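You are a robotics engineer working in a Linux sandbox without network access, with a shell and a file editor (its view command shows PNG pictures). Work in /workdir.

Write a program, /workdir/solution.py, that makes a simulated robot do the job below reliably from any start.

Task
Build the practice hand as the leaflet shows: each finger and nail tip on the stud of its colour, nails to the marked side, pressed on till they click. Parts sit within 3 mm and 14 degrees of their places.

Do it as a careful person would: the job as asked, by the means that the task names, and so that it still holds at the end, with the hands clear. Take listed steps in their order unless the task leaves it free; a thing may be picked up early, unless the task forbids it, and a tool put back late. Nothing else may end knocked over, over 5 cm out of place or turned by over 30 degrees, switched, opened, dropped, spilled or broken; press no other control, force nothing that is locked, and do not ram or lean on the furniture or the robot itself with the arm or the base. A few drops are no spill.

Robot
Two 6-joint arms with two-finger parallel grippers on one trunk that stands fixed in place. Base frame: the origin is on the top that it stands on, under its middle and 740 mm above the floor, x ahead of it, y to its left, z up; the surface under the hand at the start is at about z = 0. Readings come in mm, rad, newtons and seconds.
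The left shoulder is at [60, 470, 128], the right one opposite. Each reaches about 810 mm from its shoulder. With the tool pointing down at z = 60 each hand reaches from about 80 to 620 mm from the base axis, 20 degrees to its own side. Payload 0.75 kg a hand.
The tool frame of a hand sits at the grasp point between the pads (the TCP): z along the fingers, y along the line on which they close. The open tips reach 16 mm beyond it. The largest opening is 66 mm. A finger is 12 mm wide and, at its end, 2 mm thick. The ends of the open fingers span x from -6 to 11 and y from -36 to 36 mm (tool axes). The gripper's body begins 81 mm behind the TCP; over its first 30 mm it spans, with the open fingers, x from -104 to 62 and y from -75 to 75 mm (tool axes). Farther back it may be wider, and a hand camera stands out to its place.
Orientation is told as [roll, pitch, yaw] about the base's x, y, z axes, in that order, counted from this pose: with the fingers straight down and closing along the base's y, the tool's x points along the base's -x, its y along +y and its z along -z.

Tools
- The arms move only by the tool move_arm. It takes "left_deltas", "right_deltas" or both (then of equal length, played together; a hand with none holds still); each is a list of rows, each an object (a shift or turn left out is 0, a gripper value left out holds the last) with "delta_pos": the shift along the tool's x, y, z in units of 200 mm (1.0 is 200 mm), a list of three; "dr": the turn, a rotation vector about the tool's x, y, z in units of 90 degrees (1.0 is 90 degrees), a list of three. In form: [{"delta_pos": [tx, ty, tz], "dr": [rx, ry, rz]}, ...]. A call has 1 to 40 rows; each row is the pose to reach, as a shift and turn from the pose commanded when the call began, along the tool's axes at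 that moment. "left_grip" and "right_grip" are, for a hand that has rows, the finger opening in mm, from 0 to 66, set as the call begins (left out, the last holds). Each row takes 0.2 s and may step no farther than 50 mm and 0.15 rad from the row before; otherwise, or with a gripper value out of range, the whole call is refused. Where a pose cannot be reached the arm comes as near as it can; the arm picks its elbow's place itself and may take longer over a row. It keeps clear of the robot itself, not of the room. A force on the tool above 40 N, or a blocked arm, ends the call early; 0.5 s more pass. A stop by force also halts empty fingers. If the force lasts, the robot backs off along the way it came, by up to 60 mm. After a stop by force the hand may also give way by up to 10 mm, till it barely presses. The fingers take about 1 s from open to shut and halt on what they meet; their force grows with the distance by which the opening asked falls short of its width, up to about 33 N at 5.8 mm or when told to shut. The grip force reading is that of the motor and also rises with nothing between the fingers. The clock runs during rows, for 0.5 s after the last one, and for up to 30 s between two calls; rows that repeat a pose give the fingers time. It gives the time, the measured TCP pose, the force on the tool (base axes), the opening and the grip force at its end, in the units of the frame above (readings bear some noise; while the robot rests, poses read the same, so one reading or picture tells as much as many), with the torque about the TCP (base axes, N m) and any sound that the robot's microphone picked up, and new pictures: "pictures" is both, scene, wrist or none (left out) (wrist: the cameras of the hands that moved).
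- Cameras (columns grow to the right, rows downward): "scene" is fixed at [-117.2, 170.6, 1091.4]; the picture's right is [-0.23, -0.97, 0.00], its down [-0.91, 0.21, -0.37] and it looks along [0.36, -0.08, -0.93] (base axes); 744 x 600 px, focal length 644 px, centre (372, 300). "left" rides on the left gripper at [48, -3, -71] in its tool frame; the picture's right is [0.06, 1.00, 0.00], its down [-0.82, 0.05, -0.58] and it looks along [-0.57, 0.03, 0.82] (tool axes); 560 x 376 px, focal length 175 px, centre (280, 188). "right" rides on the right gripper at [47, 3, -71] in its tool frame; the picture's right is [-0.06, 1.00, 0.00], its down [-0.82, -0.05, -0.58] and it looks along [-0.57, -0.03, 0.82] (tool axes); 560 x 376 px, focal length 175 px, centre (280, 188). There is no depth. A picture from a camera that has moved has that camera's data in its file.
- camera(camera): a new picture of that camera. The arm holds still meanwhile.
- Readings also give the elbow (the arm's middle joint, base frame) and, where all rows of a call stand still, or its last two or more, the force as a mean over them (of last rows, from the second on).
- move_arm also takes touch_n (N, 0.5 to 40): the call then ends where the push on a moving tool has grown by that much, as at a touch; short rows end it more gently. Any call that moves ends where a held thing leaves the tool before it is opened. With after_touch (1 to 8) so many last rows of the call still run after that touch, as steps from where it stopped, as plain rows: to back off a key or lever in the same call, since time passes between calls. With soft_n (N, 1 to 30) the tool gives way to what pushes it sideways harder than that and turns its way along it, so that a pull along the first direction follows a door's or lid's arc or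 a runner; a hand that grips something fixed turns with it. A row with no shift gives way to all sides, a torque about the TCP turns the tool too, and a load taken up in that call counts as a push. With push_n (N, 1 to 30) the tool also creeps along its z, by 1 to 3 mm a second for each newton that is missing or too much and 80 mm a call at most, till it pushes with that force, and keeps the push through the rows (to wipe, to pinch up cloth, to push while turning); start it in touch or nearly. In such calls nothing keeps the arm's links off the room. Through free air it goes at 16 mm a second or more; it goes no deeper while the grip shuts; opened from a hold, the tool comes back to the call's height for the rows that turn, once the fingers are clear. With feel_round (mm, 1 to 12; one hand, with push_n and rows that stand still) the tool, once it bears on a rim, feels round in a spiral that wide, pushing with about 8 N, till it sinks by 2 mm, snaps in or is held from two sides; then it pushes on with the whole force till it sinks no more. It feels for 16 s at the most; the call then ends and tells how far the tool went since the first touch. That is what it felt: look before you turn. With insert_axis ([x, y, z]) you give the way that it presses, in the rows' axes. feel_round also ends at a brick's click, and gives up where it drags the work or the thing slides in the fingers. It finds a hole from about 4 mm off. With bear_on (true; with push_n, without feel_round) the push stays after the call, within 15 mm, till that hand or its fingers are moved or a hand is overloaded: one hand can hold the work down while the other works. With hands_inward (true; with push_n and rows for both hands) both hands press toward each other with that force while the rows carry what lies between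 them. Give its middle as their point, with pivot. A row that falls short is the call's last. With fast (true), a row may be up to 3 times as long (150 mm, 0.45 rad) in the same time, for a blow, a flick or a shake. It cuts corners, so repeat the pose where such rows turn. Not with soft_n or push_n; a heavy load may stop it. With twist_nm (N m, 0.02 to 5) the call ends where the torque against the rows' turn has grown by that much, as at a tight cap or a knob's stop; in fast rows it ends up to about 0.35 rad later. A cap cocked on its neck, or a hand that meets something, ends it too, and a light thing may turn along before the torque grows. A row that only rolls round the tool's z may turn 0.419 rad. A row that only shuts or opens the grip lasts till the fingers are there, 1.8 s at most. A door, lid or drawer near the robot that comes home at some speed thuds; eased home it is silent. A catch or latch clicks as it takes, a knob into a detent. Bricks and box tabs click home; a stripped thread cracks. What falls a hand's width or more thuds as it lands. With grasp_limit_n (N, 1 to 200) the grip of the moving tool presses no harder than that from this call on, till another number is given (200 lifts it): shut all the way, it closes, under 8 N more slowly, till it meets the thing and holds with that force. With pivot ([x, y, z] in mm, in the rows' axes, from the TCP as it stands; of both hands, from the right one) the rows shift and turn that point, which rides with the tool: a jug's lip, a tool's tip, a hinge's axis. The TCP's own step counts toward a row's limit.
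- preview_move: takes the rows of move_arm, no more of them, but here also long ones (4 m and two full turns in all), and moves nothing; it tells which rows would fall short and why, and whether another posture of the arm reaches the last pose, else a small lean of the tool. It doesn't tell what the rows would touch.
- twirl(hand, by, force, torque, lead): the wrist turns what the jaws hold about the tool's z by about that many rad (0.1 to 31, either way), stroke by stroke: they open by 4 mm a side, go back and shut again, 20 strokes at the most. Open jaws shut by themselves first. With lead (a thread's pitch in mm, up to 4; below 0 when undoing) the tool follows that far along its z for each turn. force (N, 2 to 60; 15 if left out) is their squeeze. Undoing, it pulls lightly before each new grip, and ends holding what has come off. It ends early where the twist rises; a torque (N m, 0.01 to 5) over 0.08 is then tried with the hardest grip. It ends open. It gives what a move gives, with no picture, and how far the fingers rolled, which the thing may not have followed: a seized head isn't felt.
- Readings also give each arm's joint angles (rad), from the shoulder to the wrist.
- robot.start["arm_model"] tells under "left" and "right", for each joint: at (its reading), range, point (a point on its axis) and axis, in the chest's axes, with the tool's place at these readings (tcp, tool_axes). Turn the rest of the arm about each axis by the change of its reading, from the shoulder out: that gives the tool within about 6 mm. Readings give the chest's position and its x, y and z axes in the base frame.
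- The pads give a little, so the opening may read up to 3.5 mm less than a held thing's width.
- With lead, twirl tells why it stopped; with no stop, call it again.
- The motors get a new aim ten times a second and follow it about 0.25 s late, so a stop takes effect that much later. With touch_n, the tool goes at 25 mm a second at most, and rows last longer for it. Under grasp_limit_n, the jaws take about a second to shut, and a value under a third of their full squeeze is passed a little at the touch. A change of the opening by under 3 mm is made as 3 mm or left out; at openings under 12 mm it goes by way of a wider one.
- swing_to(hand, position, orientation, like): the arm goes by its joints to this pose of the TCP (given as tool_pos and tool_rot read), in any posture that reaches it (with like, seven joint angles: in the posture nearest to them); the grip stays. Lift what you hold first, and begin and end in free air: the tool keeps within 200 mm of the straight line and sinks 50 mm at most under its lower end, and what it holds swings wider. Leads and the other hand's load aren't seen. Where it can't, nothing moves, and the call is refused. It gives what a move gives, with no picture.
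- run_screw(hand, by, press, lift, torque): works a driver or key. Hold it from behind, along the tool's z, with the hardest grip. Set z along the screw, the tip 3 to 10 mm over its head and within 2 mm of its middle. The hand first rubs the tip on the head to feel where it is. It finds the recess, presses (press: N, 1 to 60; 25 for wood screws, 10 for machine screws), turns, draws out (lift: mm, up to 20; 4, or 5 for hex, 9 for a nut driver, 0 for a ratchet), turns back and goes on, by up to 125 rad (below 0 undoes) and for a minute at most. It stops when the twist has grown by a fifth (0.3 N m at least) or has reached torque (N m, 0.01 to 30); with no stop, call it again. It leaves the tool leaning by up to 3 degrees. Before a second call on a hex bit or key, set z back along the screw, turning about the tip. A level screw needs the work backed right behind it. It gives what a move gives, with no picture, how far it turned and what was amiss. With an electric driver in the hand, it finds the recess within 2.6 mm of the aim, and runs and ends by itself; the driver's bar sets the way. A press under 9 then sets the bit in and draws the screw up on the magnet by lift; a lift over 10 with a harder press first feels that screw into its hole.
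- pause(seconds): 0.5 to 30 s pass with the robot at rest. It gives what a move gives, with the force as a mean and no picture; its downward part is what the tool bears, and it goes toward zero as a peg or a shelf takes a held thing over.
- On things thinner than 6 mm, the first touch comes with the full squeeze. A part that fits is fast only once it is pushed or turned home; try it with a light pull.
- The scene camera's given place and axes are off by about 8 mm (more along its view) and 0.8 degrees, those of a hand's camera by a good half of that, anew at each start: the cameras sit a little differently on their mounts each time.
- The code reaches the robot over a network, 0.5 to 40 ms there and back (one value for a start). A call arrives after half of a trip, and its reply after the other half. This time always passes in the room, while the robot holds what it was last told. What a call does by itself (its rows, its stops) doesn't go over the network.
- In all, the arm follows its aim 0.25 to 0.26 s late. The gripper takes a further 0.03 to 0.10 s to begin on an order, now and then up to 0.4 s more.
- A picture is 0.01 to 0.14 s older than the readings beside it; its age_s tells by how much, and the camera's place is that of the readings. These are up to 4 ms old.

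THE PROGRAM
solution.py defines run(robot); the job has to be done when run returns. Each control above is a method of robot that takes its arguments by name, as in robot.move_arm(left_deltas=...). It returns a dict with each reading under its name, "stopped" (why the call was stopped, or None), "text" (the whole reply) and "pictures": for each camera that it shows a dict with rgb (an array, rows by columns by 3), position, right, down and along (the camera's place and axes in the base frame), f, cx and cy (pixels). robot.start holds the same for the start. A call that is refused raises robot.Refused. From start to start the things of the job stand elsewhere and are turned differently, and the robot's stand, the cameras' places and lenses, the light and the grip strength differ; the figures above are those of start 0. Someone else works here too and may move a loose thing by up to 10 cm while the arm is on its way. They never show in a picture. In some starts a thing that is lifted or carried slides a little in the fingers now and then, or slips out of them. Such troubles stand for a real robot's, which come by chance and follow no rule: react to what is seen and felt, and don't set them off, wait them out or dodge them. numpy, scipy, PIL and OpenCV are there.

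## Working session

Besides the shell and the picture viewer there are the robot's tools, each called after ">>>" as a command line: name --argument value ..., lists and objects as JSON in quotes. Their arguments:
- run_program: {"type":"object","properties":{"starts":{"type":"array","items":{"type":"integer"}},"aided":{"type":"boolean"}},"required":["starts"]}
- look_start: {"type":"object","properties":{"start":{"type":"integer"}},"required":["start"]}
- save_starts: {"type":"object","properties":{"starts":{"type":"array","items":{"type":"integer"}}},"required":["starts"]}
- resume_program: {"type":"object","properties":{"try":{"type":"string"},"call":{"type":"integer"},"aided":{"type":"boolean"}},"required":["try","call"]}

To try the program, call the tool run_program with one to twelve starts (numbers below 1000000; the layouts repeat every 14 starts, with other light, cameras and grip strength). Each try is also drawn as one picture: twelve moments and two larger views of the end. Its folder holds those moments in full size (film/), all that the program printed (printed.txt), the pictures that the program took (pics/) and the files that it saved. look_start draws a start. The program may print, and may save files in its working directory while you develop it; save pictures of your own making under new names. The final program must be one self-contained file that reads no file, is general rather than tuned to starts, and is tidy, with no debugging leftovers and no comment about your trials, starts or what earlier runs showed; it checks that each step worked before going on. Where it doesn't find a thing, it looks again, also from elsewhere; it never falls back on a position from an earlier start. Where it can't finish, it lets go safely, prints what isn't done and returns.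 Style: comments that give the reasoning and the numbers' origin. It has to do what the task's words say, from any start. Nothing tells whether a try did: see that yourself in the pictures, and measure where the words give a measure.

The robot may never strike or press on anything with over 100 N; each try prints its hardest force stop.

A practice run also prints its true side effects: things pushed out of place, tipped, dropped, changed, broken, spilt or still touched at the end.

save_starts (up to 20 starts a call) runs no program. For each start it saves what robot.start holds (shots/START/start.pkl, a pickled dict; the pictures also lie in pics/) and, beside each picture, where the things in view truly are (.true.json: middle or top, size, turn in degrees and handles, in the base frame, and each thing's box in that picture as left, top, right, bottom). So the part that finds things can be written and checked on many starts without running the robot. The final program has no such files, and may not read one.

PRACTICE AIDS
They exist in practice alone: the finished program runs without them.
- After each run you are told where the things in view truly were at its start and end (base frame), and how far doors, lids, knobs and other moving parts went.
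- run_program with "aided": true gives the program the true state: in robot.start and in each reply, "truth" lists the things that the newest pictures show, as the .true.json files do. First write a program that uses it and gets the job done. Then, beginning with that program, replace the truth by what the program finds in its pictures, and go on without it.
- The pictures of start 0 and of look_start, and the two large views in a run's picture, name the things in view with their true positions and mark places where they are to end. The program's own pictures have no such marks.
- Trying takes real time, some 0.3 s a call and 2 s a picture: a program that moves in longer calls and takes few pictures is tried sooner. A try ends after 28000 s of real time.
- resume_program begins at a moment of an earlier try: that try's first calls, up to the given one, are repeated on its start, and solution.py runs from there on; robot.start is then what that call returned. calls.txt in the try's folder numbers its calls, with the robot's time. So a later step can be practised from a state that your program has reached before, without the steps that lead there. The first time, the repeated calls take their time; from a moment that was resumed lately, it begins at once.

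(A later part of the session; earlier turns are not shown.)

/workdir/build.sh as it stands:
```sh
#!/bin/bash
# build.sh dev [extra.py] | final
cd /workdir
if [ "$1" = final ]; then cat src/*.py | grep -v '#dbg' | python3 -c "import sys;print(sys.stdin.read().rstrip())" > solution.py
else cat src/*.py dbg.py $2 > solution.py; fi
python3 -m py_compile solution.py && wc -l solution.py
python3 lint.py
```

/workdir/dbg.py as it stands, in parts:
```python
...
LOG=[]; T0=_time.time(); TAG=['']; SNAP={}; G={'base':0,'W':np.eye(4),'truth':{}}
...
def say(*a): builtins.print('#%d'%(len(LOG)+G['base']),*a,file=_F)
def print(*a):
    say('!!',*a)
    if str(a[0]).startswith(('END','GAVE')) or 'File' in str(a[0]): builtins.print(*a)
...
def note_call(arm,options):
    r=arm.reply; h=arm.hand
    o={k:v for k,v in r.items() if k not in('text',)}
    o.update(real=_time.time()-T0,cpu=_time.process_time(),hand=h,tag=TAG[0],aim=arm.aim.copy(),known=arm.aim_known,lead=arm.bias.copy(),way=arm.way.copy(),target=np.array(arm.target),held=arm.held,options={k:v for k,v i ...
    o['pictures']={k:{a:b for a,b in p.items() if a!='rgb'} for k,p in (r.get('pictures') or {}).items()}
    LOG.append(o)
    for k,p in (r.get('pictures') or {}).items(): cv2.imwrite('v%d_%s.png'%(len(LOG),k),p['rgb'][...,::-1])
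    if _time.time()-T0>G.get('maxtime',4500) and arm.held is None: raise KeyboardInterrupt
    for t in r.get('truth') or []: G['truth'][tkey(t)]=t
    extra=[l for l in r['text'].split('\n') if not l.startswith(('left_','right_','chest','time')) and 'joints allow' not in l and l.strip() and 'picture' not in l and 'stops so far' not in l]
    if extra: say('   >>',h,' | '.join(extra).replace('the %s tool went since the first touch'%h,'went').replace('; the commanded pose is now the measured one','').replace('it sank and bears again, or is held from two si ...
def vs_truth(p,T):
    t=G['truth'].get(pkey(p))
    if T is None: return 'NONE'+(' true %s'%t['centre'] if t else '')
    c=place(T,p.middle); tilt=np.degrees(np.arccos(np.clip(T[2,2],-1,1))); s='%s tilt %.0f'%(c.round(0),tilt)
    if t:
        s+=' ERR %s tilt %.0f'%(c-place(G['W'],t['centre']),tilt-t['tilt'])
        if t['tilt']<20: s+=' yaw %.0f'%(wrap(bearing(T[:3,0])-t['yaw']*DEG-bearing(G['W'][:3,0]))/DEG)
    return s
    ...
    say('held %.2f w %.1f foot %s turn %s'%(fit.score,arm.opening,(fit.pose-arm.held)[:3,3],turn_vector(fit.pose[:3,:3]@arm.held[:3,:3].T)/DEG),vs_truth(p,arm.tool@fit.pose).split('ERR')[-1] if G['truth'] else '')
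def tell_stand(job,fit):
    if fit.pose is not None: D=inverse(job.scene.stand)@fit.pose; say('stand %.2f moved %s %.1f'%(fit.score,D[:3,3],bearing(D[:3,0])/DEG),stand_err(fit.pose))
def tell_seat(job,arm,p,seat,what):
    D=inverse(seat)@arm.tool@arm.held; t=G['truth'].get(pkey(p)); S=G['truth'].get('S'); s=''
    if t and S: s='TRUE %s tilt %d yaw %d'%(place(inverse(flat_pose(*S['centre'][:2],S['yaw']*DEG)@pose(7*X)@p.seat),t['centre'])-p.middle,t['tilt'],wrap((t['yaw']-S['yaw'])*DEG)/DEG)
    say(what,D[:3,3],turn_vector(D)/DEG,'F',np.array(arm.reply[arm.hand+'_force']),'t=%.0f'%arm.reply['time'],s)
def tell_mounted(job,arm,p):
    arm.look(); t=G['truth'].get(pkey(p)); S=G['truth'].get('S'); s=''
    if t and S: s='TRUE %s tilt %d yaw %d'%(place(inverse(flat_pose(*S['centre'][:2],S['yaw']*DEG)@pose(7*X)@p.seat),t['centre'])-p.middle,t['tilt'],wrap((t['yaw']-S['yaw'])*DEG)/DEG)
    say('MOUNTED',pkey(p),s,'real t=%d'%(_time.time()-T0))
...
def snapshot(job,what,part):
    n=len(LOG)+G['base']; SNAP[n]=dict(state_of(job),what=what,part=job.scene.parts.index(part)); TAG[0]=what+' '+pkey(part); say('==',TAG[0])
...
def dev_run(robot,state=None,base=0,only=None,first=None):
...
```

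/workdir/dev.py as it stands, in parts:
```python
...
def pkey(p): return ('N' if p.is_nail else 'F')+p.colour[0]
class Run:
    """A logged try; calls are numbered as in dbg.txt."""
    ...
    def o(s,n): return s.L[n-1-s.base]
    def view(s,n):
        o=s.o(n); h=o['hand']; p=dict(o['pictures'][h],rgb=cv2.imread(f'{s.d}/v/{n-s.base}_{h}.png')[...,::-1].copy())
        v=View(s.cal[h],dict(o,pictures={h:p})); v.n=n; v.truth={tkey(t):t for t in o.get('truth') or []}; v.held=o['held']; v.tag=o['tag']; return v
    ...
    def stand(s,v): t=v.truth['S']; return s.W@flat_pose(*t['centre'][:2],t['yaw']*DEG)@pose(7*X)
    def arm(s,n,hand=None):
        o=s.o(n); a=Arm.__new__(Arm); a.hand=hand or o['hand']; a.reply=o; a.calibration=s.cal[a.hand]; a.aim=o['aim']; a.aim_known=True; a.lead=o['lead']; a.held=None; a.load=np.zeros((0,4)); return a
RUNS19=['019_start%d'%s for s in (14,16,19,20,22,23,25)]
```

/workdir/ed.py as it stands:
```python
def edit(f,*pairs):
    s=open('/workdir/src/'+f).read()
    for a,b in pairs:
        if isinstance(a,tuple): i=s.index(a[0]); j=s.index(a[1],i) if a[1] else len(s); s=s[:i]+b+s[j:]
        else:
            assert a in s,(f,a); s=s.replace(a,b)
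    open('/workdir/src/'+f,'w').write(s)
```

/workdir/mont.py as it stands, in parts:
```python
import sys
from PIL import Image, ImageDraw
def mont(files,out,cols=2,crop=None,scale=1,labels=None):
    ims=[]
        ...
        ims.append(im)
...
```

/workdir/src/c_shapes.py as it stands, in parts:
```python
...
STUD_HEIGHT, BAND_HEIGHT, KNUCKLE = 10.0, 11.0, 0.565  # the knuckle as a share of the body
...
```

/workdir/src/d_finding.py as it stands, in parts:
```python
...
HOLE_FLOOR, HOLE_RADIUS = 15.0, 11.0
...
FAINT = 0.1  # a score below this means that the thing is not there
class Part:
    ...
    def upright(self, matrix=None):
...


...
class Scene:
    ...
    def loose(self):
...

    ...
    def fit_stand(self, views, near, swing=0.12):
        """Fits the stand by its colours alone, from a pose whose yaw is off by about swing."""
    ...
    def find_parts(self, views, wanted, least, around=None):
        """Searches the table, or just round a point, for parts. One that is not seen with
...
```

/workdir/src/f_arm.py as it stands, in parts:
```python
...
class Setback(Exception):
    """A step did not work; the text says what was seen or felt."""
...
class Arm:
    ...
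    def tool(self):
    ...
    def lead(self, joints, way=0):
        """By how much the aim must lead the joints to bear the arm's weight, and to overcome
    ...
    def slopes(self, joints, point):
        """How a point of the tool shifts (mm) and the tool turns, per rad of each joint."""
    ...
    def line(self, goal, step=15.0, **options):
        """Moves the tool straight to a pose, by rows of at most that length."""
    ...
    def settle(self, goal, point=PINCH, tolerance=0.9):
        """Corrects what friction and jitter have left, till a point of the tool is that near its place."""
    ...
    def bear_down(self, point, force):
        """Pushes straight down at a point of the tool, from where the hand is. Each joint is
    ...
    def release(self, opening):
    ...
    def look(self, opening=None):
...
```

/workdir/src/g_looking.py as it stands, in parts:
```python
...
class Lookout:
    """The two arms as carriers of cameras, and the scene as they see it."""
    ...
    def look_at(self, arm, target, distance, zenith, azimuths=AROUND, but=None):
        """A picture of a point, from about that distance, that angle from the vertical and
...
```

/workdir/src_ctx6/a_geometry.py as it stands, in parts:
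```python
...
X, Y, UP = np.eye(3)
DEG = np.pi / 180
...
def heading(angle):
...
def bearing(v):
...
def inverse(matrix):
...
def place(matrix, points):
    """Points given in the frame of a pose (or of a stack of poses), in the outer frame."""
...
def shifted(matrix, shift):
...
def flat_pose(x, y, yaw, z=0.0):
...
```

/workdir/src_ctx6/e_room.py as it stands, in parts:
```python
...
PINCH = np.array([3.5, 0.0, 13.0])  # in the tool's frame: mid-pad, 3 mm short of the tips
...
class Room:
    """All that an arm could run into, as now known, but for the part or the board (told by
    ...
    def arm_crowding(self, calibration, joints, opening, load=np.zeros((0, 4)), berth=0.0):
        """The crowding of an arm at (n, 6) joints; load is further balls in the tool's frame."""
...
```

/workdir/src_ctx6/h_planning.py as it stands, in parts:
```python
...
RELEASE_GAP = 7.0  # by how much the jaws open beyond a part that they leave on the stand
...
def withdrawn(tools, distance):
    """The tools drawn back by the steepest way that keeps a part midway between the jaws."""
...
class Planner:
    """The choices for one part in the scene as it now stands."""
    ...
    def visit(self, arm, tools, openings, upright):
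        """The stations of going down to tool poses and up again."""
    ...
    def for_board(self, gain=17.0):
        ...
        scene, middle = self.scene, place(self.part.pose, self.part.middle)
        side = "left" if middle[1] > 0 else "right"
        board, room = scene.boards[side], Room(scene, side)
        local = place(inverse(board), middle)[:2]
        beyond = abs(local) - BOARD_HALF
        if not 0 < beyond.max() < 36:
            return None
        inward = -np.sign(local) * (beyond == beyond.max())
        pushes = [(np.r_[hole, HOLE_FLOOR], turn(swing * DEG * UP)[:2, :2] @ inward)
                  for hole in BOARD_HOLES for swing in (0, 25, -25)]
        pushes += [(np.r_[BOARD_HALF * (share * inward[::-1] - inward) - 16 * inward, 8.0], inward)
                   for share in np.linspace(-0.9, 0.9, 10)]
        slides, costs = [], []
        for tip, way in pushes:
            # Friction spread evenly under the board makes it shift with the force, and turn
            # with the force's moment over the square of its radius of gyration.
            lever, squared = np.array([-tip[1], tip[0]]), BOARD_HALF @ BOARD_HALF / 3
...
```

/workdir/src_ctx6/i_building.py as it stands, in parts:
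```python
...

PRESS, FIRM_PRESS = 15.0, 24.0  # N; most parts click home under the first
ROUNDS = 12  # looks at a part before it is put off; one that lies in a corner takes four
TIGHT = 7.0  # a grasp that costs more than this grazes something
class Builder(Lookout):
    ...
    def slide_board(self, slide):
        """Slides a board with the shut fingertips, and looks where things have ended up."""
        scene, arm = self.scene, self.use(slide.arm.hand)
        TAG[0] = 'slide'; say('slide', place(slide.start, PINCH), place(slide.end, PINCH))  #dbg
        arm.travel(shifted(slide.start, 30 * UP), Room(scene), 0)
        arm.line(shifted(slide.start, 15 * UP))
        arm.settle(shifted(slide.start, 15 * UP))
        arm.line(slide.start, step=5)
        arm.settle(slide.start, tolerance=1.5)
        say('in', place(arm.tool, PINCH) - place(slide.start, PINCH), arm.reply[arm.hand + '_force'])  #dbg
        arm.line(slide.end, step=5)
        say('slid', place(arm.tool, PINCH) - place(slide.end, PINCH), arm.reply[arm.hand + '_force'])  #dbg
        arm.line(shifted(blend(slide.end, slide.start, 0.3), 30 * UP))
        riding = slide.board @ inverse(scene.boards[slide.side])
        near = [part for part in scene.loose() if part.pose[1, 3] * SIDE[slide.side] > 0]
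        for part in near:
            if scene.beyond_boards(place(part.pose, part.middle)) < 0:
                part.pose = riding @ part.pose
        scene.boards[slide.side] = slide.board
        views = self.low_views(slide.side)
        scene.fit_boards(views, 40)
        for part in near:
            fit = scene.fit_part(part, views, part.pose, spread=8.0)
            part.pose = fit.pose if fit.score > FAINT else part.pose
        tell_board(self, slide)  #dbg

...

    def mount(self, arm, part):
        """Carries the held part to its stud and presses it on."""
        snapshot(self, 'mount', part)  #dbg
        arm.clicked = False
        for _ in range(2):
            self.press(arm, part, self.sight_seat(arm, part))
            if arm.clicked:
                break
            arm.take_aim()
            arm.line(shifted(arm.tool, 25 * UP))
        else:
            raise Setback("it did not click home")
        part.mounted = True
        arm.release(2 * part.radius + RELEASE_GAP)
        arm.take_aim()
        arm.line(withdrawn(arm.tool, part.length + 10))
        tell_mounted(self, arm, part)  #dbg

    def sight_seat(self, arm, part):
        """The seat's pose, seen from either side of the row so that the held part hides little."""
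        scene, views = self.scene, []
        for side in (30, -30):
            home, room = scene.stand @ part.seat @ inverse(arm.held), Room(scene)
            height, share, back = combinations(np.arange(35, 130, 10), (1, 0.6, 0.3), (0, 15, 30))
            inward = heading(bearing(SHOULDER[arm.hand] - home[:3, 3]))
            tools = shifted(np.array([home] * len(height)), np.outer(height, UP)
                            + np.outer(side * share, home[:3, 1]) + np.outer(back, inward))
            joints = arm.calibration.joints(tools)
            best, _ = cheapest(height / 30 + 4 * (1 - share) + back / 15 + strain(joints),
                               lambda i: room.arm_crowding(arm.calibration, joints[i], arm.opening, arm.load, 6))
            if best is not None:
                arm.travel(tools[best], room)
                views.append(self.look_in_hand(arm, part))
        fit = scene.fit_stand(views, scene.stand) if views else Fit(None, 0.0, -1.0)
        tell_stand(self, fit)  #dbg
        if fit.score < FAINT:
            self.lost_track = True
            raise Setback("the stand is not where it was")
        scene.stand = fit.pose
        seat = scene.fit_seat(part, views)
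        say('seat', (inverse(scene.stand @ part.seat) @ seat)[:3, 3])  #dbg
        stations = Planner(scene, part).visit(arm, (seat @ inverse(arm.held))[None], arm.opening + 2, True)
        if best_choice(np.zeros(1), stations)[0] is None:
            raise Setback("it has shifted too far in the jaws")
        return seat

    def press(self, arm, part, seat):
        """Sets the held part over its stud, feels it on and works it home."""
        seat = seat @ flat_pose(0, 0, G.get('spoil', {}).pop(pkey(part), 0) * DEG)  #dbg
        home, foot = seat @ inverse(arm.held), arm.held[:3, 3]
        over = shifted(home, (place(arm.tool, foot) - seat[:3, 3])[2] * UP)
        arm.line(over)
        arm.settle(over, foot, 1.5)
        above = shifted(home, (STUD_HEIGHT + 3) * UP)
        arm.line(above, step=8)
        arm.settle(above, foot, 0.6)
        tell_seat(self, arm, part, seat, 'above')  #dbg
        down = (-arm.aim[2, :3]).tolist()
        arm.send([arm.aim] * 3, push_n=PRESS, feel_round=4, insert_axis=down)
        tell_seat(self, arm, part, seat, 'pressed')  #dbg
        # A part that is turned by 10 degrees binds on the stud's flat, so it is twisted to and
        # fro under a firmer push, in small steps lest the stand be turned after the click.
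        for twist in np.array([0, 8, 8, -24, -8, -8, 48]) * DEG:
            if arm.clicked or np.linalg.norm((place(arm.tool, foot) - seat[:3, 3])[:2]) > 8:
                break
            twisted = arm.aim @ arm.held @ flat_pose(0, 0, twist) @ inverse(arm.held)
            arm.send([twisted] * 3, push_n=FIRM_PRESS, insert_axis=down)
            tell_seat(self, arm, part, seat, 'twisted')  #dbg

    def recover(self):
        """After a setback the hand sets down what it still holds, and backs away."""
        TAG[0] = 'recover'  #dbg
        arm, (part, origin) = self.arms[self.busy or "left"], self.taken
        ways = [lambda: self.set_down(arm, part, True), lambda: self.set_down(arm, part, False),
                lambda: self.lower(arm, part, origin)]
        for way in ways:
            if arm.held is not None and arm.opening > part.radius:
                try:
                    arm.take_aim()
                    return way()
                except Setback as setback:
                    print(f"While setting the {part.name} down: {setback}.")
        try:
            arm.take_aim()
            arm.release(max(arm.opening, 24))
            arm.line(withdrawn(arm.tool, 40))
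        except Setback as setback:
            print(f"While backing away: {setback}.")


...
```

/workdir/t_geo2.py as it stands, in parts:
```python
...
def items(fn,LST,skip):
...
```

```bash
cd /workdir && for a in 14:139 16:435 19:134 19:269 23:183 23:693 23:755 23:920; do s=${a%:*}; n=${a#*:}; echo -- $a; grep -B9 "^#$n .*shifted too far" runs/019_start$s/dbg.txt | grep "held\|width\|at grasp" | sed 's/  */ /g'; done; echo; grep -h " held " runs/019_start*/dbg.txt | sed 's/  */ /g' | python3 -c "
import sys,re,numpy as np
R=[]
for l in sys.stdin:
    v=re.findall(r'\[([^\]]*)\]',l); m=re.search(r'tilt (-?\d+)',l)
    if len(v)==3: R.append([float(l.split()[2])]+[float(x) for k in v for x in k.split()]+[float(m[1])])
R=np.array(R); np.set_printoptions(precision=1,suppress=True); print(len(R)); print('score footxyz turnxyz errxyz tilterr'); print(np.percentile(R,[2,10,50,90,98],axis=0))"
```

```text
-- 14:139
#133 at grasp [ 0.1 -0.3 0.4] [0.1, 0.2, 2.3]
#134 width 16.4 12.5 19
#137 held 0.89 w 16.0 foot [-0.5 -0.3 2.3] turn [ -1.7 -2.7 -21.3] [-0.5 3. 1.5] tilt 1 yaw -2
#139 held 0.98 w 16.0 foot [ 0. -0.1 0. ] turn [-0.2 0.4 -3.6] [-0. 3.5 1.4] tilt -0 yaw 2
-- 16:435
#429 at grasp [-0.2 0.4 -0.5] [-0.4, -0.9, 1.4]
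#430 width 13.9 9.5 16.0
#433 held 0.90 w 13.9 foot [-0.7 -0. -0.3] turn [-0.9 -0.4 -8.3] [-0.1 0.9 0.4] tilt 1 yaw 5
#435 held 0.89 w 13.9 foot [-0.3 -0. -0.2] turn [ 0. -0.7 0.1] [0. 1.3 0.3] tilt -0 yaw 4
-- 19:134
#128 at grasp [ 1.6 -1.6 0.3] [1.9, -4.9, -1.8]
#129 width 18.0 14.5 21
#132 held 0.89 w 18.0 foot [-0.5 0. 0. ] turn [ 0.6 -1.6 6.5] [-0.7 -0.1 0. ] tilt 2 yaw -6
#134 held 0.82 w 18.0 foot [0.1 0.1 0.3] turn [-0.1 -0.1 -0.8] [-0.3 -0.1 -0.6] tilt -1 yaw -5
-- 19:269
#267 held 0.81 w 18.0 foot [1. 0. 0.2] turn [-0.5 3.8 -2. ] [ 0.1 -0.8 -2.3] tilt -3 yaw -2
#269 held 0.82 w 18.0 foot [0.2 0.1 0.3] turn [0.2 1.7 0.9] [ 0.8 -1.4 -1.6] tilt -1 yaw -3
-- 23:183
#177 at grasp [ 0.2 0.6 -0.1] [-0.8, -1.1, 1.0]
#178 width 14.9 11.5 18.0
#181 held 1.01 w 14.9 foot [2.2 0. 0.4] turn [0.4 1.1 3.2] [-0.7 1.4 1. ] tilt 1 yaw -2
#183 held 0.89 w 14.9 foot [-0.4 0.1 0.8] turn [ 0.6 -1.1 5.4] [-0.1 0.6 0. ] tilt -0 yaw -8
-- 23:693
#687 at grasp [-0.1 0.7 0.4] [-0.2, 1.0, 0.7]
#688 width 15.2 10.5 17
#691 held 0.78 w 14.9 foot [1. 0.2 1. ] turn [1.4 1.6 6.7] [ 0.9 0.1 -0.1] tilt 0 yaw -5
#693 held 0.85 w 14.9 foot [0.3 0.1 0.1] turn [0.5 2.1 2.2] [ 0.7 0.2 -0.1] tilt -2 yaw -7
-- 23:755
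#749 at grasp [-0. -0.3 -0.6] [-0.8, -3.1, 0.4]
#750 width 14.9 10.5 17
#753 held 0.87 w 14.9 foot [0.2 0.1 0.8] turn [ 2.3 1.8 -10.9] [-1.2 -0. -0.2] tilt -1 yaw 15
#755 held 0.82 w 14.9 foot [0.1 0.1 0.6] turn [ 0.9 2.5 -5.2] [-1.7 -0.7 0.1] tilt -1 yaw 20
-- 23:920
#913 at grasp [ 0.5 -0.3 0.3] [0.9, 1.3, 0.2]
#914 width 13.9 8.5 15
#918 held 0.59 w 13.2 foot [0.5 0.2 1.1] turn [0.3 2.1 3.2] [ 0.1 0.1 -0.1] tilt -1 yaw -0
#920 held 0.52 w 13.2 foot [0.2 0. 0.6] turn [ 0.6 -0. 4. ] [ 0.1 0.5 -1.8] tilt -4 yaw -5

181
score footxyz turnxyz errxyz tilterr
[[ -0.2  -3.4  -0.3  -2.9  -6.1  -8.1 -15.7  -2.9  -6.3 -10.8 -34.6]
 [  0.4  -1.8  -0.1  -0.6  -0.9  -2.   -7.5  -1.4  -1.4  -3.5  -7. ]
 [  0.8  -0.1   0.1   0.3   0.    0.    0.   -0.1   0.6  -0.1   0. ]
 [  1.    1.1   0.3   1.    0.7   2.5   5.4   1.4   2.7   1.4   1. ]
 [  1.    2.2   0.7   1.7   6.4   5.6   8.6   3.5   4.1   2.1   2. ]]
```

```bash
cd /workdir && export OMP_NUM_THREADS=1 OPENBLAS_NUM_THREADS=1 && python3 - <<'E'
from ed import edit
edit('i_building.py',
('''PRESS, FIRM_PRESS = 15.0, 24.0  # N; most parts click home under the first
''','''TWISTS = (0, 0, 8, -8, 0, 8, -8, 16, -16)  # degrees, for the tries at a stud
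PUSHES = (16, 22, 28)  # N
'''),
(('    def mount(self','    def sight_seat'),'''    def mount(self, arm, part):
        """Carries the held part to its stud and presses it on."""
        snapshot(self, 'mount', part)  #dbg
        arm.clicked, seat = False, self.sight_seat(arm, part)
        for twist in TWISTS:
            if self.slip_on(arm, part, seat @ flat_pose(0, 0, twist * DEG)) and self.press(arm, part, seat):
                break
        else:
            raise Setback("it did not click home")
        part.mounted = True
        arm.release(2 * part.radius + RELEASE_GAP)
        arm.line(withdrawn(arm.tool, part.length + 10))
        tell_mounted(self, arm, part)  #dbg
        self.view_stand(arm)

    def view_stand(self, arm):
        """Fits the stand anew with an empty hand, which hides nothing of the row of studs."""
        scene = self.scene
        broadside = bearing(scene.stand[:3, 1]) + np.array([0, np.pi])
        view = self.look_at(arm, place(scene.stand, [-14, 0, 125]), 170, 30 * DEG, broadside)
        fit = scene.fit_stand([view], scene.stand)
        tell_stand(self, fit, 'overview')  #dbg
        if fit.score < FAINT:
            self.lost_track = True
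        else:
            scene.stand = fit.pose

'''),
('scene.fit_stand(views, scene.stand) if views','scene.fit_stand(views, scene.stand, swing=0.004) if views'),
(('''        stations = Planner(scene, part).visit(arm, (seat''','    def recover'),'''        return seat

    def slip_on(self, arm, part, seat):
        """Lowers the held part onto its stud with a few newtons. True if it went on."""
        home, foot = seat @ inverse(arm.held), arm.held[:3, 3]
        above, joints = shifted(home, (STUD_HEIGHT + 3) * UP), arm.calibration.joints(home)[None]
        if not np.isfinite(joints).all() or Room(self.scene, part).arm_crowding(arm.calibration, joints, arm.opening) > 2.5:
            say('skipped')  #dbg
            return False
        arm.line(shifted(arm.tool, max(above[2, 3] - arm.tool[2, 3], 0) * UP))
        if arm.tool[2, 3] > above[2, 3] + 8:
            over = shifted(above, (arm.tool - above)[2, 3] * UP)
            arm.line(over)
            arm.settle(over, foot, 2)
        arm.line(above, step=8)
        arm.settle(above, foot)
        tell_seat(self, arm, part, seat, 'above')  #dbg
        arm.line(shifted(home, -UP), step=3)
        tell_seat(self, arm, part, seat, 'pecked')  #dbg
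        return place(arm.tool, foot)[2] < seat[2, 3] + 4

    def press(self, arm, part, seat):
        """Pushes a part that is on its stud home. True at the click."""
        foot = arm.held[:3, 3]
        for force in PUSHES:
            if not arm.clicked and place(arm.tool, foot)[2] > seat[2, 3] - 5:
                arm.bear_down(foot, force)
                tell_seat(self, arm, part, seat, 'pushed %d' % force)  #dbg
        arm.bear_down(foot, 0)
        return arm.clicked

'''),
('''        arm.line(slide.start, step=5)
        arm.settle(slide.start, tolerance=1.5)
''','''        arm.line(slide.start, step=4)
'''),
('''            arm.release(max(arm.opening, 24))
            arm.line(withdrawn(arm.tool, 40))''','''            if arm.opening > 5:  # shut fingertips may be in a hole
                arm.release(arm.opening + 8)
            arm.held, arm.load = None, arm.load[:0]
            arm.line(withdrawn(arm.tool, 40))'''))
edit('h_planning.py',('np.r_[hole, HOLE_FLOOR]','np.r_[hole, HOLE_FLOOR + 0.5]'))
s=open('dbg.py').read()
s=s.replace("""    for k,p in (r.get('pictures') or {}).items(): cv2.imwrite('v%d_%s.png'%(len(LOG),k),p['rgb'][...,::-1])\n""","")
s=s.replace("def tell_stand(job,fit):","def tell_stand(job,fit,what='stand'):").replace("say('stand %.2f moved","say(what+' %.2f moved")
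s=s.replace("    arm.look(); t=G['truth']","    t=G['truth']")
open('dbg.py','w').write(s)
s=open('dev.py').read()
s=s.replace("rgb=cv2.imread(f'{s.d}/v/{n-s.base}_{h}.png')[...,::-1].copy())","rgb=cv2.imread(s.file(n))[...,::-1].copy())")
s=s.replace("    def view(s,n):","""    def file(s,n):
        h=s.o(n)['hand']; fs=sorted((f for f in glob.glob(s.d+'/pics/*.png') if not f.split('/')[-1].startswith('000')),key=lambda f:int(f.split('/')[-1].split('_')[0]))
        f=fs[s.pics.index(n)]; assert h in f; return f
    def view(s,n):""")
open('dev.py','w').write(s)
E
cat > x_peck.py <<'E'
PUSHES=(8,11,14,17,20,24,28)
def mount(self,arm,part):
    snapshot(self,'mount',part); arm.clicked=False; seat=self.sight_seat(arm,part); rng=np.random.default_rng(len(LOG))
    for r,yaw in ((0,0),(0,0),(1.5,0),(0,6*rng.choice([-1,1])),(2.5,0),(0,10*rng.choice([-1,1])),(0,0),(3.5,0),(0,14*rng.choice([-1,1])),(0,0)):
        d=r*heading(rng.uniform(0,7)); say('SPOIL',d[:2],yaw)
        self.slip_on(arm,part,seat@flat_pose(d[0],d[1],yaw*DEG))
        if arm.clicked: break
    else:
        arm.line(shifted(arm.tool,25*UP)); say('REAL'); return Builder.real(self,arm,part)
    part.mounted=True; arm.release(2*part.radius+RELEASE_GAP); arm.line(withdrawn(arm.tool,part.length+10)); tell_mounted(self,arm,part); self.view_stand(arm)
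Builder.real=Builder.mount; Builder.mount=mount
G['maxtime']=2400; G['maxfail']=6
def run(robot): dev_run(robot,only=['Fr','Fy','Nr','Ny'])
E
./build.sh dev x_peck.py && python3 - <<'E'
from dev import *
import tracemalloc,resource
R=Run('019_start23'); print(R.file(R.pics[96]),R.pics[96])
V=[R.view(n) for n in R.pics[:24]]; sc,_=R.scene(60); old=[p.pose for p in sc.parts]
for p in sc.parts: p.pose=None
t=time.time(); sc.find_parts(V,sc.parts,0.0); print(time.time()-t,[round(np.linalg.norm((p.pose-o)[:3,3]),1) for p,o in zip(sc.parts,old)], resource.getrusage(0).ru_maxrss/1e3)
E
cat t_fake.py | head -40
```

```text
2194 solution.py
/workdir/runs/019_start23/pics/488_right.png 436
from dev import *
import dev
exec(open('dbg.py').read(),dev.__dict__)
class Fake:
    class Refused(Exception): pass
    def __init__(s,st):
        s.start=pickle.load(open(f'shots/{st}/start.pkl','rb')); s.o=dict(s.start); s.aim={h:read_tool(s.start,h) for h in SIDE}; s.rows=0; s.calls=0
        s.mount={h:inverse(s.aim[h])@read_camera(s.start['pictures'][h]) for h in SIDE}
    def rep(s):
        o=dict(s.o,stopped=None,text='',pictures={}); s.calls+=1
        for h,T in s.aim.items():
            q=solve_joints(h,T); T=link_frames(h,q-Arm.sag(type('A',(),dict(hand=h)),q))[3]
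            o[h+'_tool_pos']=T[:3,3]; o[h+'_tool_rot']=Rotation.from_matrix(T[:3,:3]@POINTING_DOWN).as_euler('xyz'); C=T@s.mount[h]
            o['pictures'][h]=dict(s.start['pictures'][h],position=C[:3,3],right=C[:3,0],down=C[:3,1],along=C[:3,2])
        return o
    def swing_to(s,hand,position,orientation,like): s.aim[hand]=pose(position,Rotation.from_euler('xyz',orientation).as_matrix()@POINTING_DOWN); return s.rep()
    def move_arm(s,**k):
        for h in SIDE:
            if h+'_deltas' in k:
                T0=s.aim[h]; last=T0
                for r in k[h+'_deltas']:
                    T=T0@pose(np.array(r['delta_pos'])*200,turn(np.array(r['dr'])*np.pi/2)); d=inverse(last)@T; last=T; s.rows+=1
                    assert np.linalg.norm(d[:3,3])<50 and np.linalg.norm(turn_vector(d))<.15,(d,turn_vector(d))
                s.aim[h]=T
                if k.get(h+'_grip') is not None: s.o[h+'_grip_width']=k[h+'_grip']
        return s.rep()
if __name__=='__main__':
  for st in (1,3,4):
    r=Fake(st); j=Lookout(r); t=time.time()
    for h in SIDE:
        for v in j.high_views(h): 
            if st==1: print(h,v.tool[:3,3].round(),v.joints)
    print(r.rows,r.calls,time.time()-t)
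    cal,B=cached(st); V=views_of(f'runs/006_start{st}/log.pkl',cal); sc=j.scene; sc.boards=B; sc.leaflet=find_leaflet(V); sc.stand=find_stand(V); sc.parts_unknown=True; t=time.time()
    for h in ('right','left'):
        for v in j.low_views(h): print(h,v.eye.round(),v.tool[:3,3].round(),v.joints)
    print(r.rows,r.calls,time.time()-t)Traceback (most recent call last):
  File "<stdin>", line 4, in <module>
  File "/workdir/dev.py", line 60, in scene
    st=s.SN[max(k for k in s.SN if k<=n)]; sc=Scene(); sc.boards,sc.stand,sc.leaflet,P=st['scene']; sc.first_boards=st['first']
            ~~~^^^^^^^^^^^^^^^^^^^^^^^^^
ValueError: max() iterable argument is empty
```

```bash
cd /workdir && export OMP_NUM_THREADS=1 OPENBLAS_NUM_THREADS=1 && ls runs/019_start23/pics/*.png | wc -l; ls runs/019_start23/v | wc -l; ls runs/019_start23/pics | grep png | sort -n | sed -n '4,12p;97,103p' | tr '\n' ' '; head -8 runs/019_start23/calls.txt | cut -c1-100; wc -l runs/019_start23/calls.txt; python3 - <<'E'
from dev import *
R=Run('019_start23'); print(len(R.L),len(R.pics),R.pics[:10])
E
```

```text
203
200
003_left.png 006_left.png 009_left.png 011_left.png 014_left.png 016_left.png 019_left.png 022_left.png 029_right.png 463_right.png 474_right.png 476_right.png 488_right.png 491_right.png 493_right.png 503_right.png 1 0.8 s swing_to
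2 4.5 s move_arm
3 5.3 s move_arm
4 8.8 s move_arm
5 9.5 s move_arm
6 13.0 s move_arm
7 13.7 s move_arm
8 17.6 s move_arm
967 runs/019_start23/calls.txt
967 200 [3, 5, 7, 9, 11, 13, 15, 17, 22, 24]
```

```bash
cd /workdir && export OMP_NUM_THREADS=1 OPENBLAS_NUM_THREADS=1 && python3 - <<'E'
from dev import *
import resource
R=Run('019_start23')
V=[R.view(n) for n in R.pics[:24]]; sc,_=R.scene(70); old=[p.pose for p in sc.parts]
for p in sc.parts: p.pose=None
t=time.time(); sc.find_parts(V,sc.parts,0.0); print(time.time()-t,[o is not None and round(np.linalg.norm((p.pose-o)[:3,3]),1) for p,o in zip(sc.parts,old)], resource.getrusage(0).ru_maxrss/1e3)
arm=R.arm(77); arm.bias=np.zeros(6); q=arm.joints; np.set_printoptions(precision=3); print(arm.lead(q),arm.slopes(q,PINCH),-20e-3*arm.slopes(q,PINCH)[2]/arm.STIFFNESS)
E
python3 - <<'E'
import pickle
L=pickle.load(open('/workdir/layouts.pkl','rb'))
for k in sorted(L): print(k,[n for n,t in L[k].items() if n[0] in 'FN' and t.get('tilt',0)<20])
E
```

```text
24.946561813354492 [False, np.float64(1.3), np.float64(0.0), np.float64(0.0), np.float64(0.0), np.float64(0.0), np.float64(0.1), np.float64(0.0), np.float64(0.1), np.float64(0.1)] 301.864
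0 ['Ng', 'Fg', 'Fy', 'Fr']
1 ['Np', 'Nb']
2 ['Fg', 'Ny', 'Fr']
3 ['Fp', 'Nb', 'Fg', 'Fy']
4 ['Fp', 'Fg', 'Nr']
5 ['Nb']
6 ['Np', 'Fy', 'Nr', 'Fr']
7 ['Np', 'Fg', 'Fr']
8 ['Fy', 'Nr', 'Fr']
9 ['Fb', 'Fg', 'Fy', 'Fr']
10 ['Np', 'Nr']
11 ['Ng', 'Nr']
12 ['Fp', 'Nb', 'Fg', 'Ny', 'Nr', 'Fr']
13 ['Nb', 'Fb', 'Fg', 'Fy']Traceback (most recent call last):
  File "<stdin>", line 7, in <module>
TypeError: 'numpy.ndarray' object is not callable
```

```bash
cd /workdir && export OMP_NUM_THREADS=1 OPENBLAS_NUM_THREADS=1 && sed -i "s/a.lead=o\['lead'\]/a.bias=np.zeros(6)/" dev.py && python3 - <<'E'
s=open('/workdir/x_peck.py').read()
s=s.replace("def run(robot): dev_run(robot,only=['Fr','Fy','Nr','Ny'])","""_survey=Lookout.survey
def survey(self):
    _survey(self)
    if 'only' not in G: G['only']=[pkey(p) for p in self.scene.loose() if p.upright()]; say('ONLY',G['only'])
Lookout.survey=survey
_inspect=Lookout.inspect
def inspect(self,part):
    if self.scene.stand is None: self.survey()
    if pkey(part) not in G['only']: raise Setback('left out')
    _inspect(self,part)
Lookout.inspect=inspect""")
open('/workdir/x_peck.py','w').write(s)
E
./build.sh dev x_peck.py && python3 - <<'E'
from dev import *
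R=Run('019_start23'); arm=R.arm(77); q=arm.joints; np.set_printoptions(precision=3); print(arm.lead(q),arm.slopes(q,PINCH),-20e-3*arm.slopes(q,PINCH)[2]/arm.STIFFNESS)
E
```

```text
2204 solution.py
[ 0.    -0.02  -0.008  0.     0.     0.   ] [[ 444.116    0.148    1.432  199.813   10.586    0.677]
 [  22.101   30.874  298.512   -7.985  212.6      3.433]
 [   0.    -444.004 -295.788   23.177   -7.647   -0.066]
 [   0.       1.       1.      -0.005    0.99     0.129]
 [   0.      -0.005   -0.005   -0.957   -0.045   -0.045]
 [   1.      -0.      -0.      -0.29     0.131   -0.991]] [-0.     0.034  0.026 -0.006  0.004  0.   ]
```

>>> run_program --starts '[28,34,36,40,41]' --aided true

```text
start 28: the program ran to its end; ended at 1105 s after 882 calls; force stops 0; side effects: none; picture: runs/020_start28/film.png
truly, at the start (base frame, mm): practice hand stand middle [256.0, 11.0, 57.0], turned 96.0 degrees; practice thumb middle [120.0, 213.0, 35.0], turned -90.0 degrees; nail tip middle [332.0, -281.0, 8.0], turned -178.0 degrees; yellow banded finger middle [205.0, 213.0, 42.0], turned -55.0 degrees; nail tip middle [189.0, -315.0, 7.0], turned -89.0 degrees; green banded finger middle [165.0, 293.0, 47.0], turned 127.0 degrees; nail tip middle [169.0, -174.0, 35.0], turned -32.0 degrees; blue banded finger middle [177.0, 349.0, 8.0], turned 95.0 degrees; nail tip middle [0.0, -118.0, 8.0], turned -64.0 degrees; purple banded finger middle [273.0, 136.0, 7.0], turned 68.0 degrees; nail tip middle [32.0, -254.0, 6.0], turned -166.0 degrees; towel middle [420.0, 779.0, 20.0], its own corners [[342.0, 677.0, 22.0], [396.0, 792.0, 2.0], [340.0, 905.0, 8.0], [535.0, 748.0, 3.0]], 36% lying open; practice hand parts board middle [168.0, -213.0, 10.0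], turned -92.0 degrees; practice hand parts board middle [165.0, 253.0, 10.0], turned -90.0 degrees; tray middle [170.0, 767.0, 11.0], turned -90.0 degrees; practice hand leaflet middle [471.0, -75.0, 133.0], turned -95.0 degrees
truly, at the end (base frame, mm): practice hand stand middle [255.0, 12.0, 57.0], turned 97.0 degrees; practice thumb middle [262.0, -45.0, 90.0], turned 94.0 degrees; nail tip middle [332.0, -281.0, 8.0], turned -178.0 degrees; yellow banded finger middle [258.0, -15.0, 131.0], turned 94.0 degrees; nail tip middle [189.0, -315.0, 7.0], turned -89.0 degrees; green banded finger middle [256.0, 8.0, 136.0], turned 98.0 degrees; nail tip middle [256.0, 7.0, 178.0], turned 98.0 degrees; blue banded finger middle [177.0, 349.0, 8.0], turned 95.0 degrees; nail tip middle [0.0, -118.0, 8.0], turned -64.0 degrees; purple banded finger middle [273.0, 136.0, 7.0], turned 68.0 degrees; nail tip middle [32.0, -254.0, 6.0], turned -166.0 degrees; practice hand parts board middle [164.0, 254.0, 10.0], turned -90.0 degrees; practice hand parts board middle [168.0, -213.0, 10.0], turned -92.0 degrees; practice hand leaflet middle [471.0, -75.0, 133.0], turned -95.0 degrees
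END calls 882 real 1267 cpu 98 mounted 4 failures 3

start 34: the program ran to its end; ended at 1364 s after 966 calls; force stops 0; side effects: none; picture: runs/020_start34/film.png
truly, at the start (base frame, mm): practice hand stand middle [152.0, 24.0, 57.0], turned -90.0 degrees; practice thumb middle [126.0, 206.0, 35.0], turned -87.0 degrees; nail tip middle [203.0, -257.0, 36.0], turned -120.0 degrees; yellow banded finger middle [211.0, 210.0, 42.0], turned -52.0 degrees; nail tip middle [44.0, -310.0, 7.0], turned -88.0 degrees; green banded finger middle [249.0, 349.0, 9.0], turned 86.0 degrees; nail tip middle [304.0, -144.0, 9.0], turned 2.0 degrees; blue banded finger middle [189.0, 359.0, 8.0], turned 90.0 degrees; nail tip middle [60.0, -100.0, 8.0], turned -73.0 degrees; purple banded finger middle [301.0, 256.0, 7.0], turned 6.0 degrees; nail tip middle [245.0, -179.0, 33.0], turned 31.0 degrees; practice hand parts board middle [164.0, -217.0, 10.0], turned -90.0 degrees; practice hand parts board middle [169.0, 248.0, 10.0], turned -87.0 degrees; towel middle [420.0, 779.0, 20.0], its own corners [[342.0, 677.0, 22.0], [396.0, 792.0, 2.0], [340.0, 905.0, 8.0], [535.0, 748.0, 3.0]], 36% lying open
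truly, at the end (base frame, mm): practice hand stand middle [152.0, 37.0, 57.0], turned -87.0 degrees; practice thumb middle [148.0, 95.0, 90.0], turned -94.0 degrees; nail tip middle [148.0, 95.0, 121.0], turned -95.0 degrees; yellow banded finger middle [150.0, 64.0, 131.0], turned -87.0 degrees; nail tip middle [44.0, -310.0, 7.0], turned -88.0 degrees; green banded finger middle [249.0, 349.0, 9.0], turned 86.0 degrees; nail tip middle [304.0, -144.0, 9.0], turned 2.0 degrees; blue banded finger middle [189.0, 359.0, 8.0], turned 90.0 degrees; nail tip middle [60.0, -100.0, 8.0], turned -73.0 degrees; purple banded finger middle [301.0, 256.0, 7.0], turned 6.0 degrees; nail tip middle [245.0, -179.0, 33.0], turned 31.0 degrees; practice hand parts board middle [169.0, 249.0, 10.0], turned -87.0 degrees; practice hand parts board middle [163.0, -217.0, 10.0], turned -91.0 degrees
END calls 966 real 1427 cpu 120 mounted 3 failures 4

start 36: the program ran to its end; ended at 514 s after 332 calls; force stops 0; side effects: none; picture: runs/020_start36/film.png
truly, at the start (base frame, mm): practice hand stand middle [148.0, 6.0, 57.0], turned -100.0 degrees; practice thumb middle [20.0, 213.0, 35.0], turned -90.0 degrees; nail tip middle [105.0, -257.0, 36.0], turned -120.0 degrees; yellow banded finger middle [105.0, 213.0, 42.0], turned -55.0 degrees; nail tip middle [199.0, -183.0, 7.0], turned 12.0 degrees; green banded finger middle [126.0, 349.0, 9.0], turned -99.0 degrees; nail tip middle [111.0, -311.0, 9.0], turned 93.0 degrees; blue banded finger middle [55.0, 352.0, 8.0], turned 94.0 degrees; nail tip middle [137.0, -78.0, 7.0], turned 94.0 degrees; purple banded finger middle [210.0, 196.0, 7.0], turned -14.0 degrees; nail tip middle [118.0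, -113.0, 6.0], turned 78.0 degrees; practice hand parts board middle [65.0, -217.0, 10.0], turned -90.0 degrees; towel middle [320.0, 779.0, 20.0], its own corners [[243.0, 677.0, 22.0], [297.0, 792.0, 2.0], [240.0, 905.0, 8.0], [435.0, 748.0, 3.0]], 36% lying open; practice hand leaflet middle [381.0, 72.0, 133.0], turned -102.0 degrees
truly, at the end (base frame, mm): practice hand stand middle [148.0, 23.0, 57.0], turned -95.0 degrees; practice thumb middle [153.0, 81.0, 90.0], turned -96.0 degrees; nail tip middle [153.0, 80.0, 122.0], turned -93.0 degrees; yellow banded finger middle [151.0, 51.0, 131.0], turned -98.0 degrees; nail tip middle [199.0, -183.0, 7.0], turned 12.0 degrees; green banded finger middle [126.0, 349.0, 9.0], turned -99.0 degrees; nail tip middle [111.0, -311.0, 9.0], turned 92.0 degrees; blue banded finger middle [55.0, 352.0, 8.0], turned 94.0 degrees; nail tip middle [137.0, -78.0, 7.0], turned 90.0 degrees; purple banded finger middle [210.0, 196.0, 7.0], turned -14.0 degrees; nail tip middle [118.0, -113.0, 6.0], turned 78.0 degrees; practice hand leaflet middle [381.0, 72.0, 133.0], turned -102.0 degrees; practice hand parts board middle [65.0, 254.0, 10.0], turned -90.0 degrees; practice hand parts board middle [65.0, -217.0, 10.0], turned -90.0 degrees
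END calls 332 real 620 cpu 75 mounted 3 failures 0

start 40: the program ran to its end; ended at 727 s after 510 calls; force stops 0; side effects: none; picture: runs/020_start40/film.png
truly, at the start (base frame, mm): practice hand stand middle [209.0, 11.0, 57.0], turned -178.0 degrees; practice thumb middle [120.0, 213.0, 35.0], turned -90.0 degrees; nail tip middle [206.0, -245.0, 36.0], turned -99.0 degrees; nail tip middle [65.0, -215.0, 34.0], turned -69.0 degrees; green banded finger middle [245.0, 293.0, 47.0], turned -110.0 degrees; nail tip middle [224.0, -314.0, 9.0], turned -59.0 degrees; blue banded finger middle [147.0, 150.0, 8.0], turned -92.0 degrees; nail tip middle [214.0, -156.0, 34.0], turned -144.0 degrees; purple banded finger middle [205.0, 213.0, 37.0], turned 86.0 degrees; nail tip middle [60.0, -154.0, 6.0], turned 117.0 degrees; practice hand parts board middle [154.0, -223.0, 10.0], turned -69.0 degrees; towel middle [420.0, 779.0, 20.0], its own corners [[343.0, 677.0, 22.0], [397.0, 792.0, 2.0], [340.0, 905.0, 8.0], [535.0, 748.0, 3.0]], 36% lying open; practice hand parts board middle [165.0, 253.0, 10.0], turned -90.0 degrees; practice hand leaflet middle [490.0, 115.0, 133.0], turned -82.0 degrees
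truly, at the end (base frame, mm): practice hand stand middle [210.0, 11.0, 57.0], turned -179.0 degrees; practice thumb middle [267.0, 12.0, 90.0], turned 179.0 degrees; nail tip middle [267.0, 12.0, 121.0], turned 178.0 degrees; nail tip middle [65.0, -215.0, 34.0], turned -69.0 degrees; green banded finger middle [214.0, 11.0, 136.0], turned 172.0 degrees; nail tip middle [224.0, -314.0, 9.0], turned -59.0 degrees; blue banded finger middle [147.0, 150.0, 8.0], turned -92.0 degrees; nail tip middle [214.0, -156.0, 34.0], turned -144.0 degrees; purple banded finger middle [168.0, 10.0, 126.0], turned -179.0 degrees; nail tip middle [60.0, -154.0, 6.0], turned 117.0 degrees; practice hand parts board middle [165.0, 253.0, 10.0], turned -90.0 degrees; practice hand parts board middle [154.0, -223.0, 10.0], turned -69.0 degrees; practice hand leaflet middle [490.0, 115.0, 133.0], turned -82.0 degrees
END calls 510 real 860 cpu 85 mounted 4 failures 1

start 41: the program ran to its end; ended at 160 s after 67 calls; force stops 0; side effects: none; picture: runs/020_start41/film.png
truly, at the start (base frame, mm): practice hand stand middle [253.0, -2.0, 57.0], turned -134.0 degrees; practice thumb middle [294.0, 332.0, 10.0], turned -135.0 degrees; nail tip middle [231.0, -91.0, 9.0], turned -76.0 degrees; yellow banded finger middle [199.0, 202.0, 42.0], turned -57.0 degrees; nail tip middle [35.0, -208.0, 7.0], turned 177.0 degrees; green banded finger middle [242.0, 281.0, 47.0], turned -112.0 degrees; nail tip middle [251.0, -384.0, 7.0], turned -77.0 degrees; blue banded finger middle [82.0, 286.0, 44.0], turned -22.0 degrees; nail tip middle [305.0, -204.0, 19.0], turned 62.0 degrees; purple banded finger middle [232.0, 335.0, 8.0], turned -91.0 degrees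; nail tip middle [105.0, -312.0, 6.0], turned 125.0 degrees; towel middle [420.0, 779.0, 20.0], its own corners [[342.0, 677.0, 22.0], [396.0, 792.0, 2.0], [340.0, 905.0, 8.0], [535.0, 748.0, 3.0]], 36% lying open; practice hand parts board middle [161.0, 243.0, 10.0], turned -92.0 degrees; tray middle [170.0, 767.0, 11.0], turned -90.0 degrees; practice hand parts board middle [167.0, -219.0, 10.0], turned -93.0 degrees
truly, at the end (base frame, mm): practice hand stand middle [253.0, -2.0, 57.0], turned -134.0 degrees; practice thumb middle [294.0, 332.0, 10.0], turned -135.0 degrees; nail tip middle [231.0, -91.0, 9.0], turned -76.0 degrees; yellow banded finger middle [199.0, 202.0, 42.0], turned -57.0 degrees; nail tip middle [35.0, -208.0, 7.0], turned 177.0 degrees; green banded finger middle [242.0, 281.0, 47.0], turned -112.0 degrees; nail tip middle [251.0, -384.0, 7.0], turned -77.0 degrees; blue banded finger middle [82.0, 286.0, 44.0], turned -22.0 degrees; nail tip middle [305.0, -204.0, 19.0], turned 62.0 degrees; purple banded finger middle [232.0, 335.0, 8.0], turned -91.0 degrees; nail tip middle [105.0, -312.0, 6.0], turned 125.0 degrees; practice hand parts board middle [161.0, 243.0, 10.0], turned -92.0 degrees; practice hand parts board middle [167.0, -219.0, 10.0], turned -93.0 degrees; practice hand leaflet middle [474.0, 17.0, 133.0], turned -94.0 degrees
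GAVE UP
END calls 67 real 265 cpu 55 mounted 0 failures 7
```

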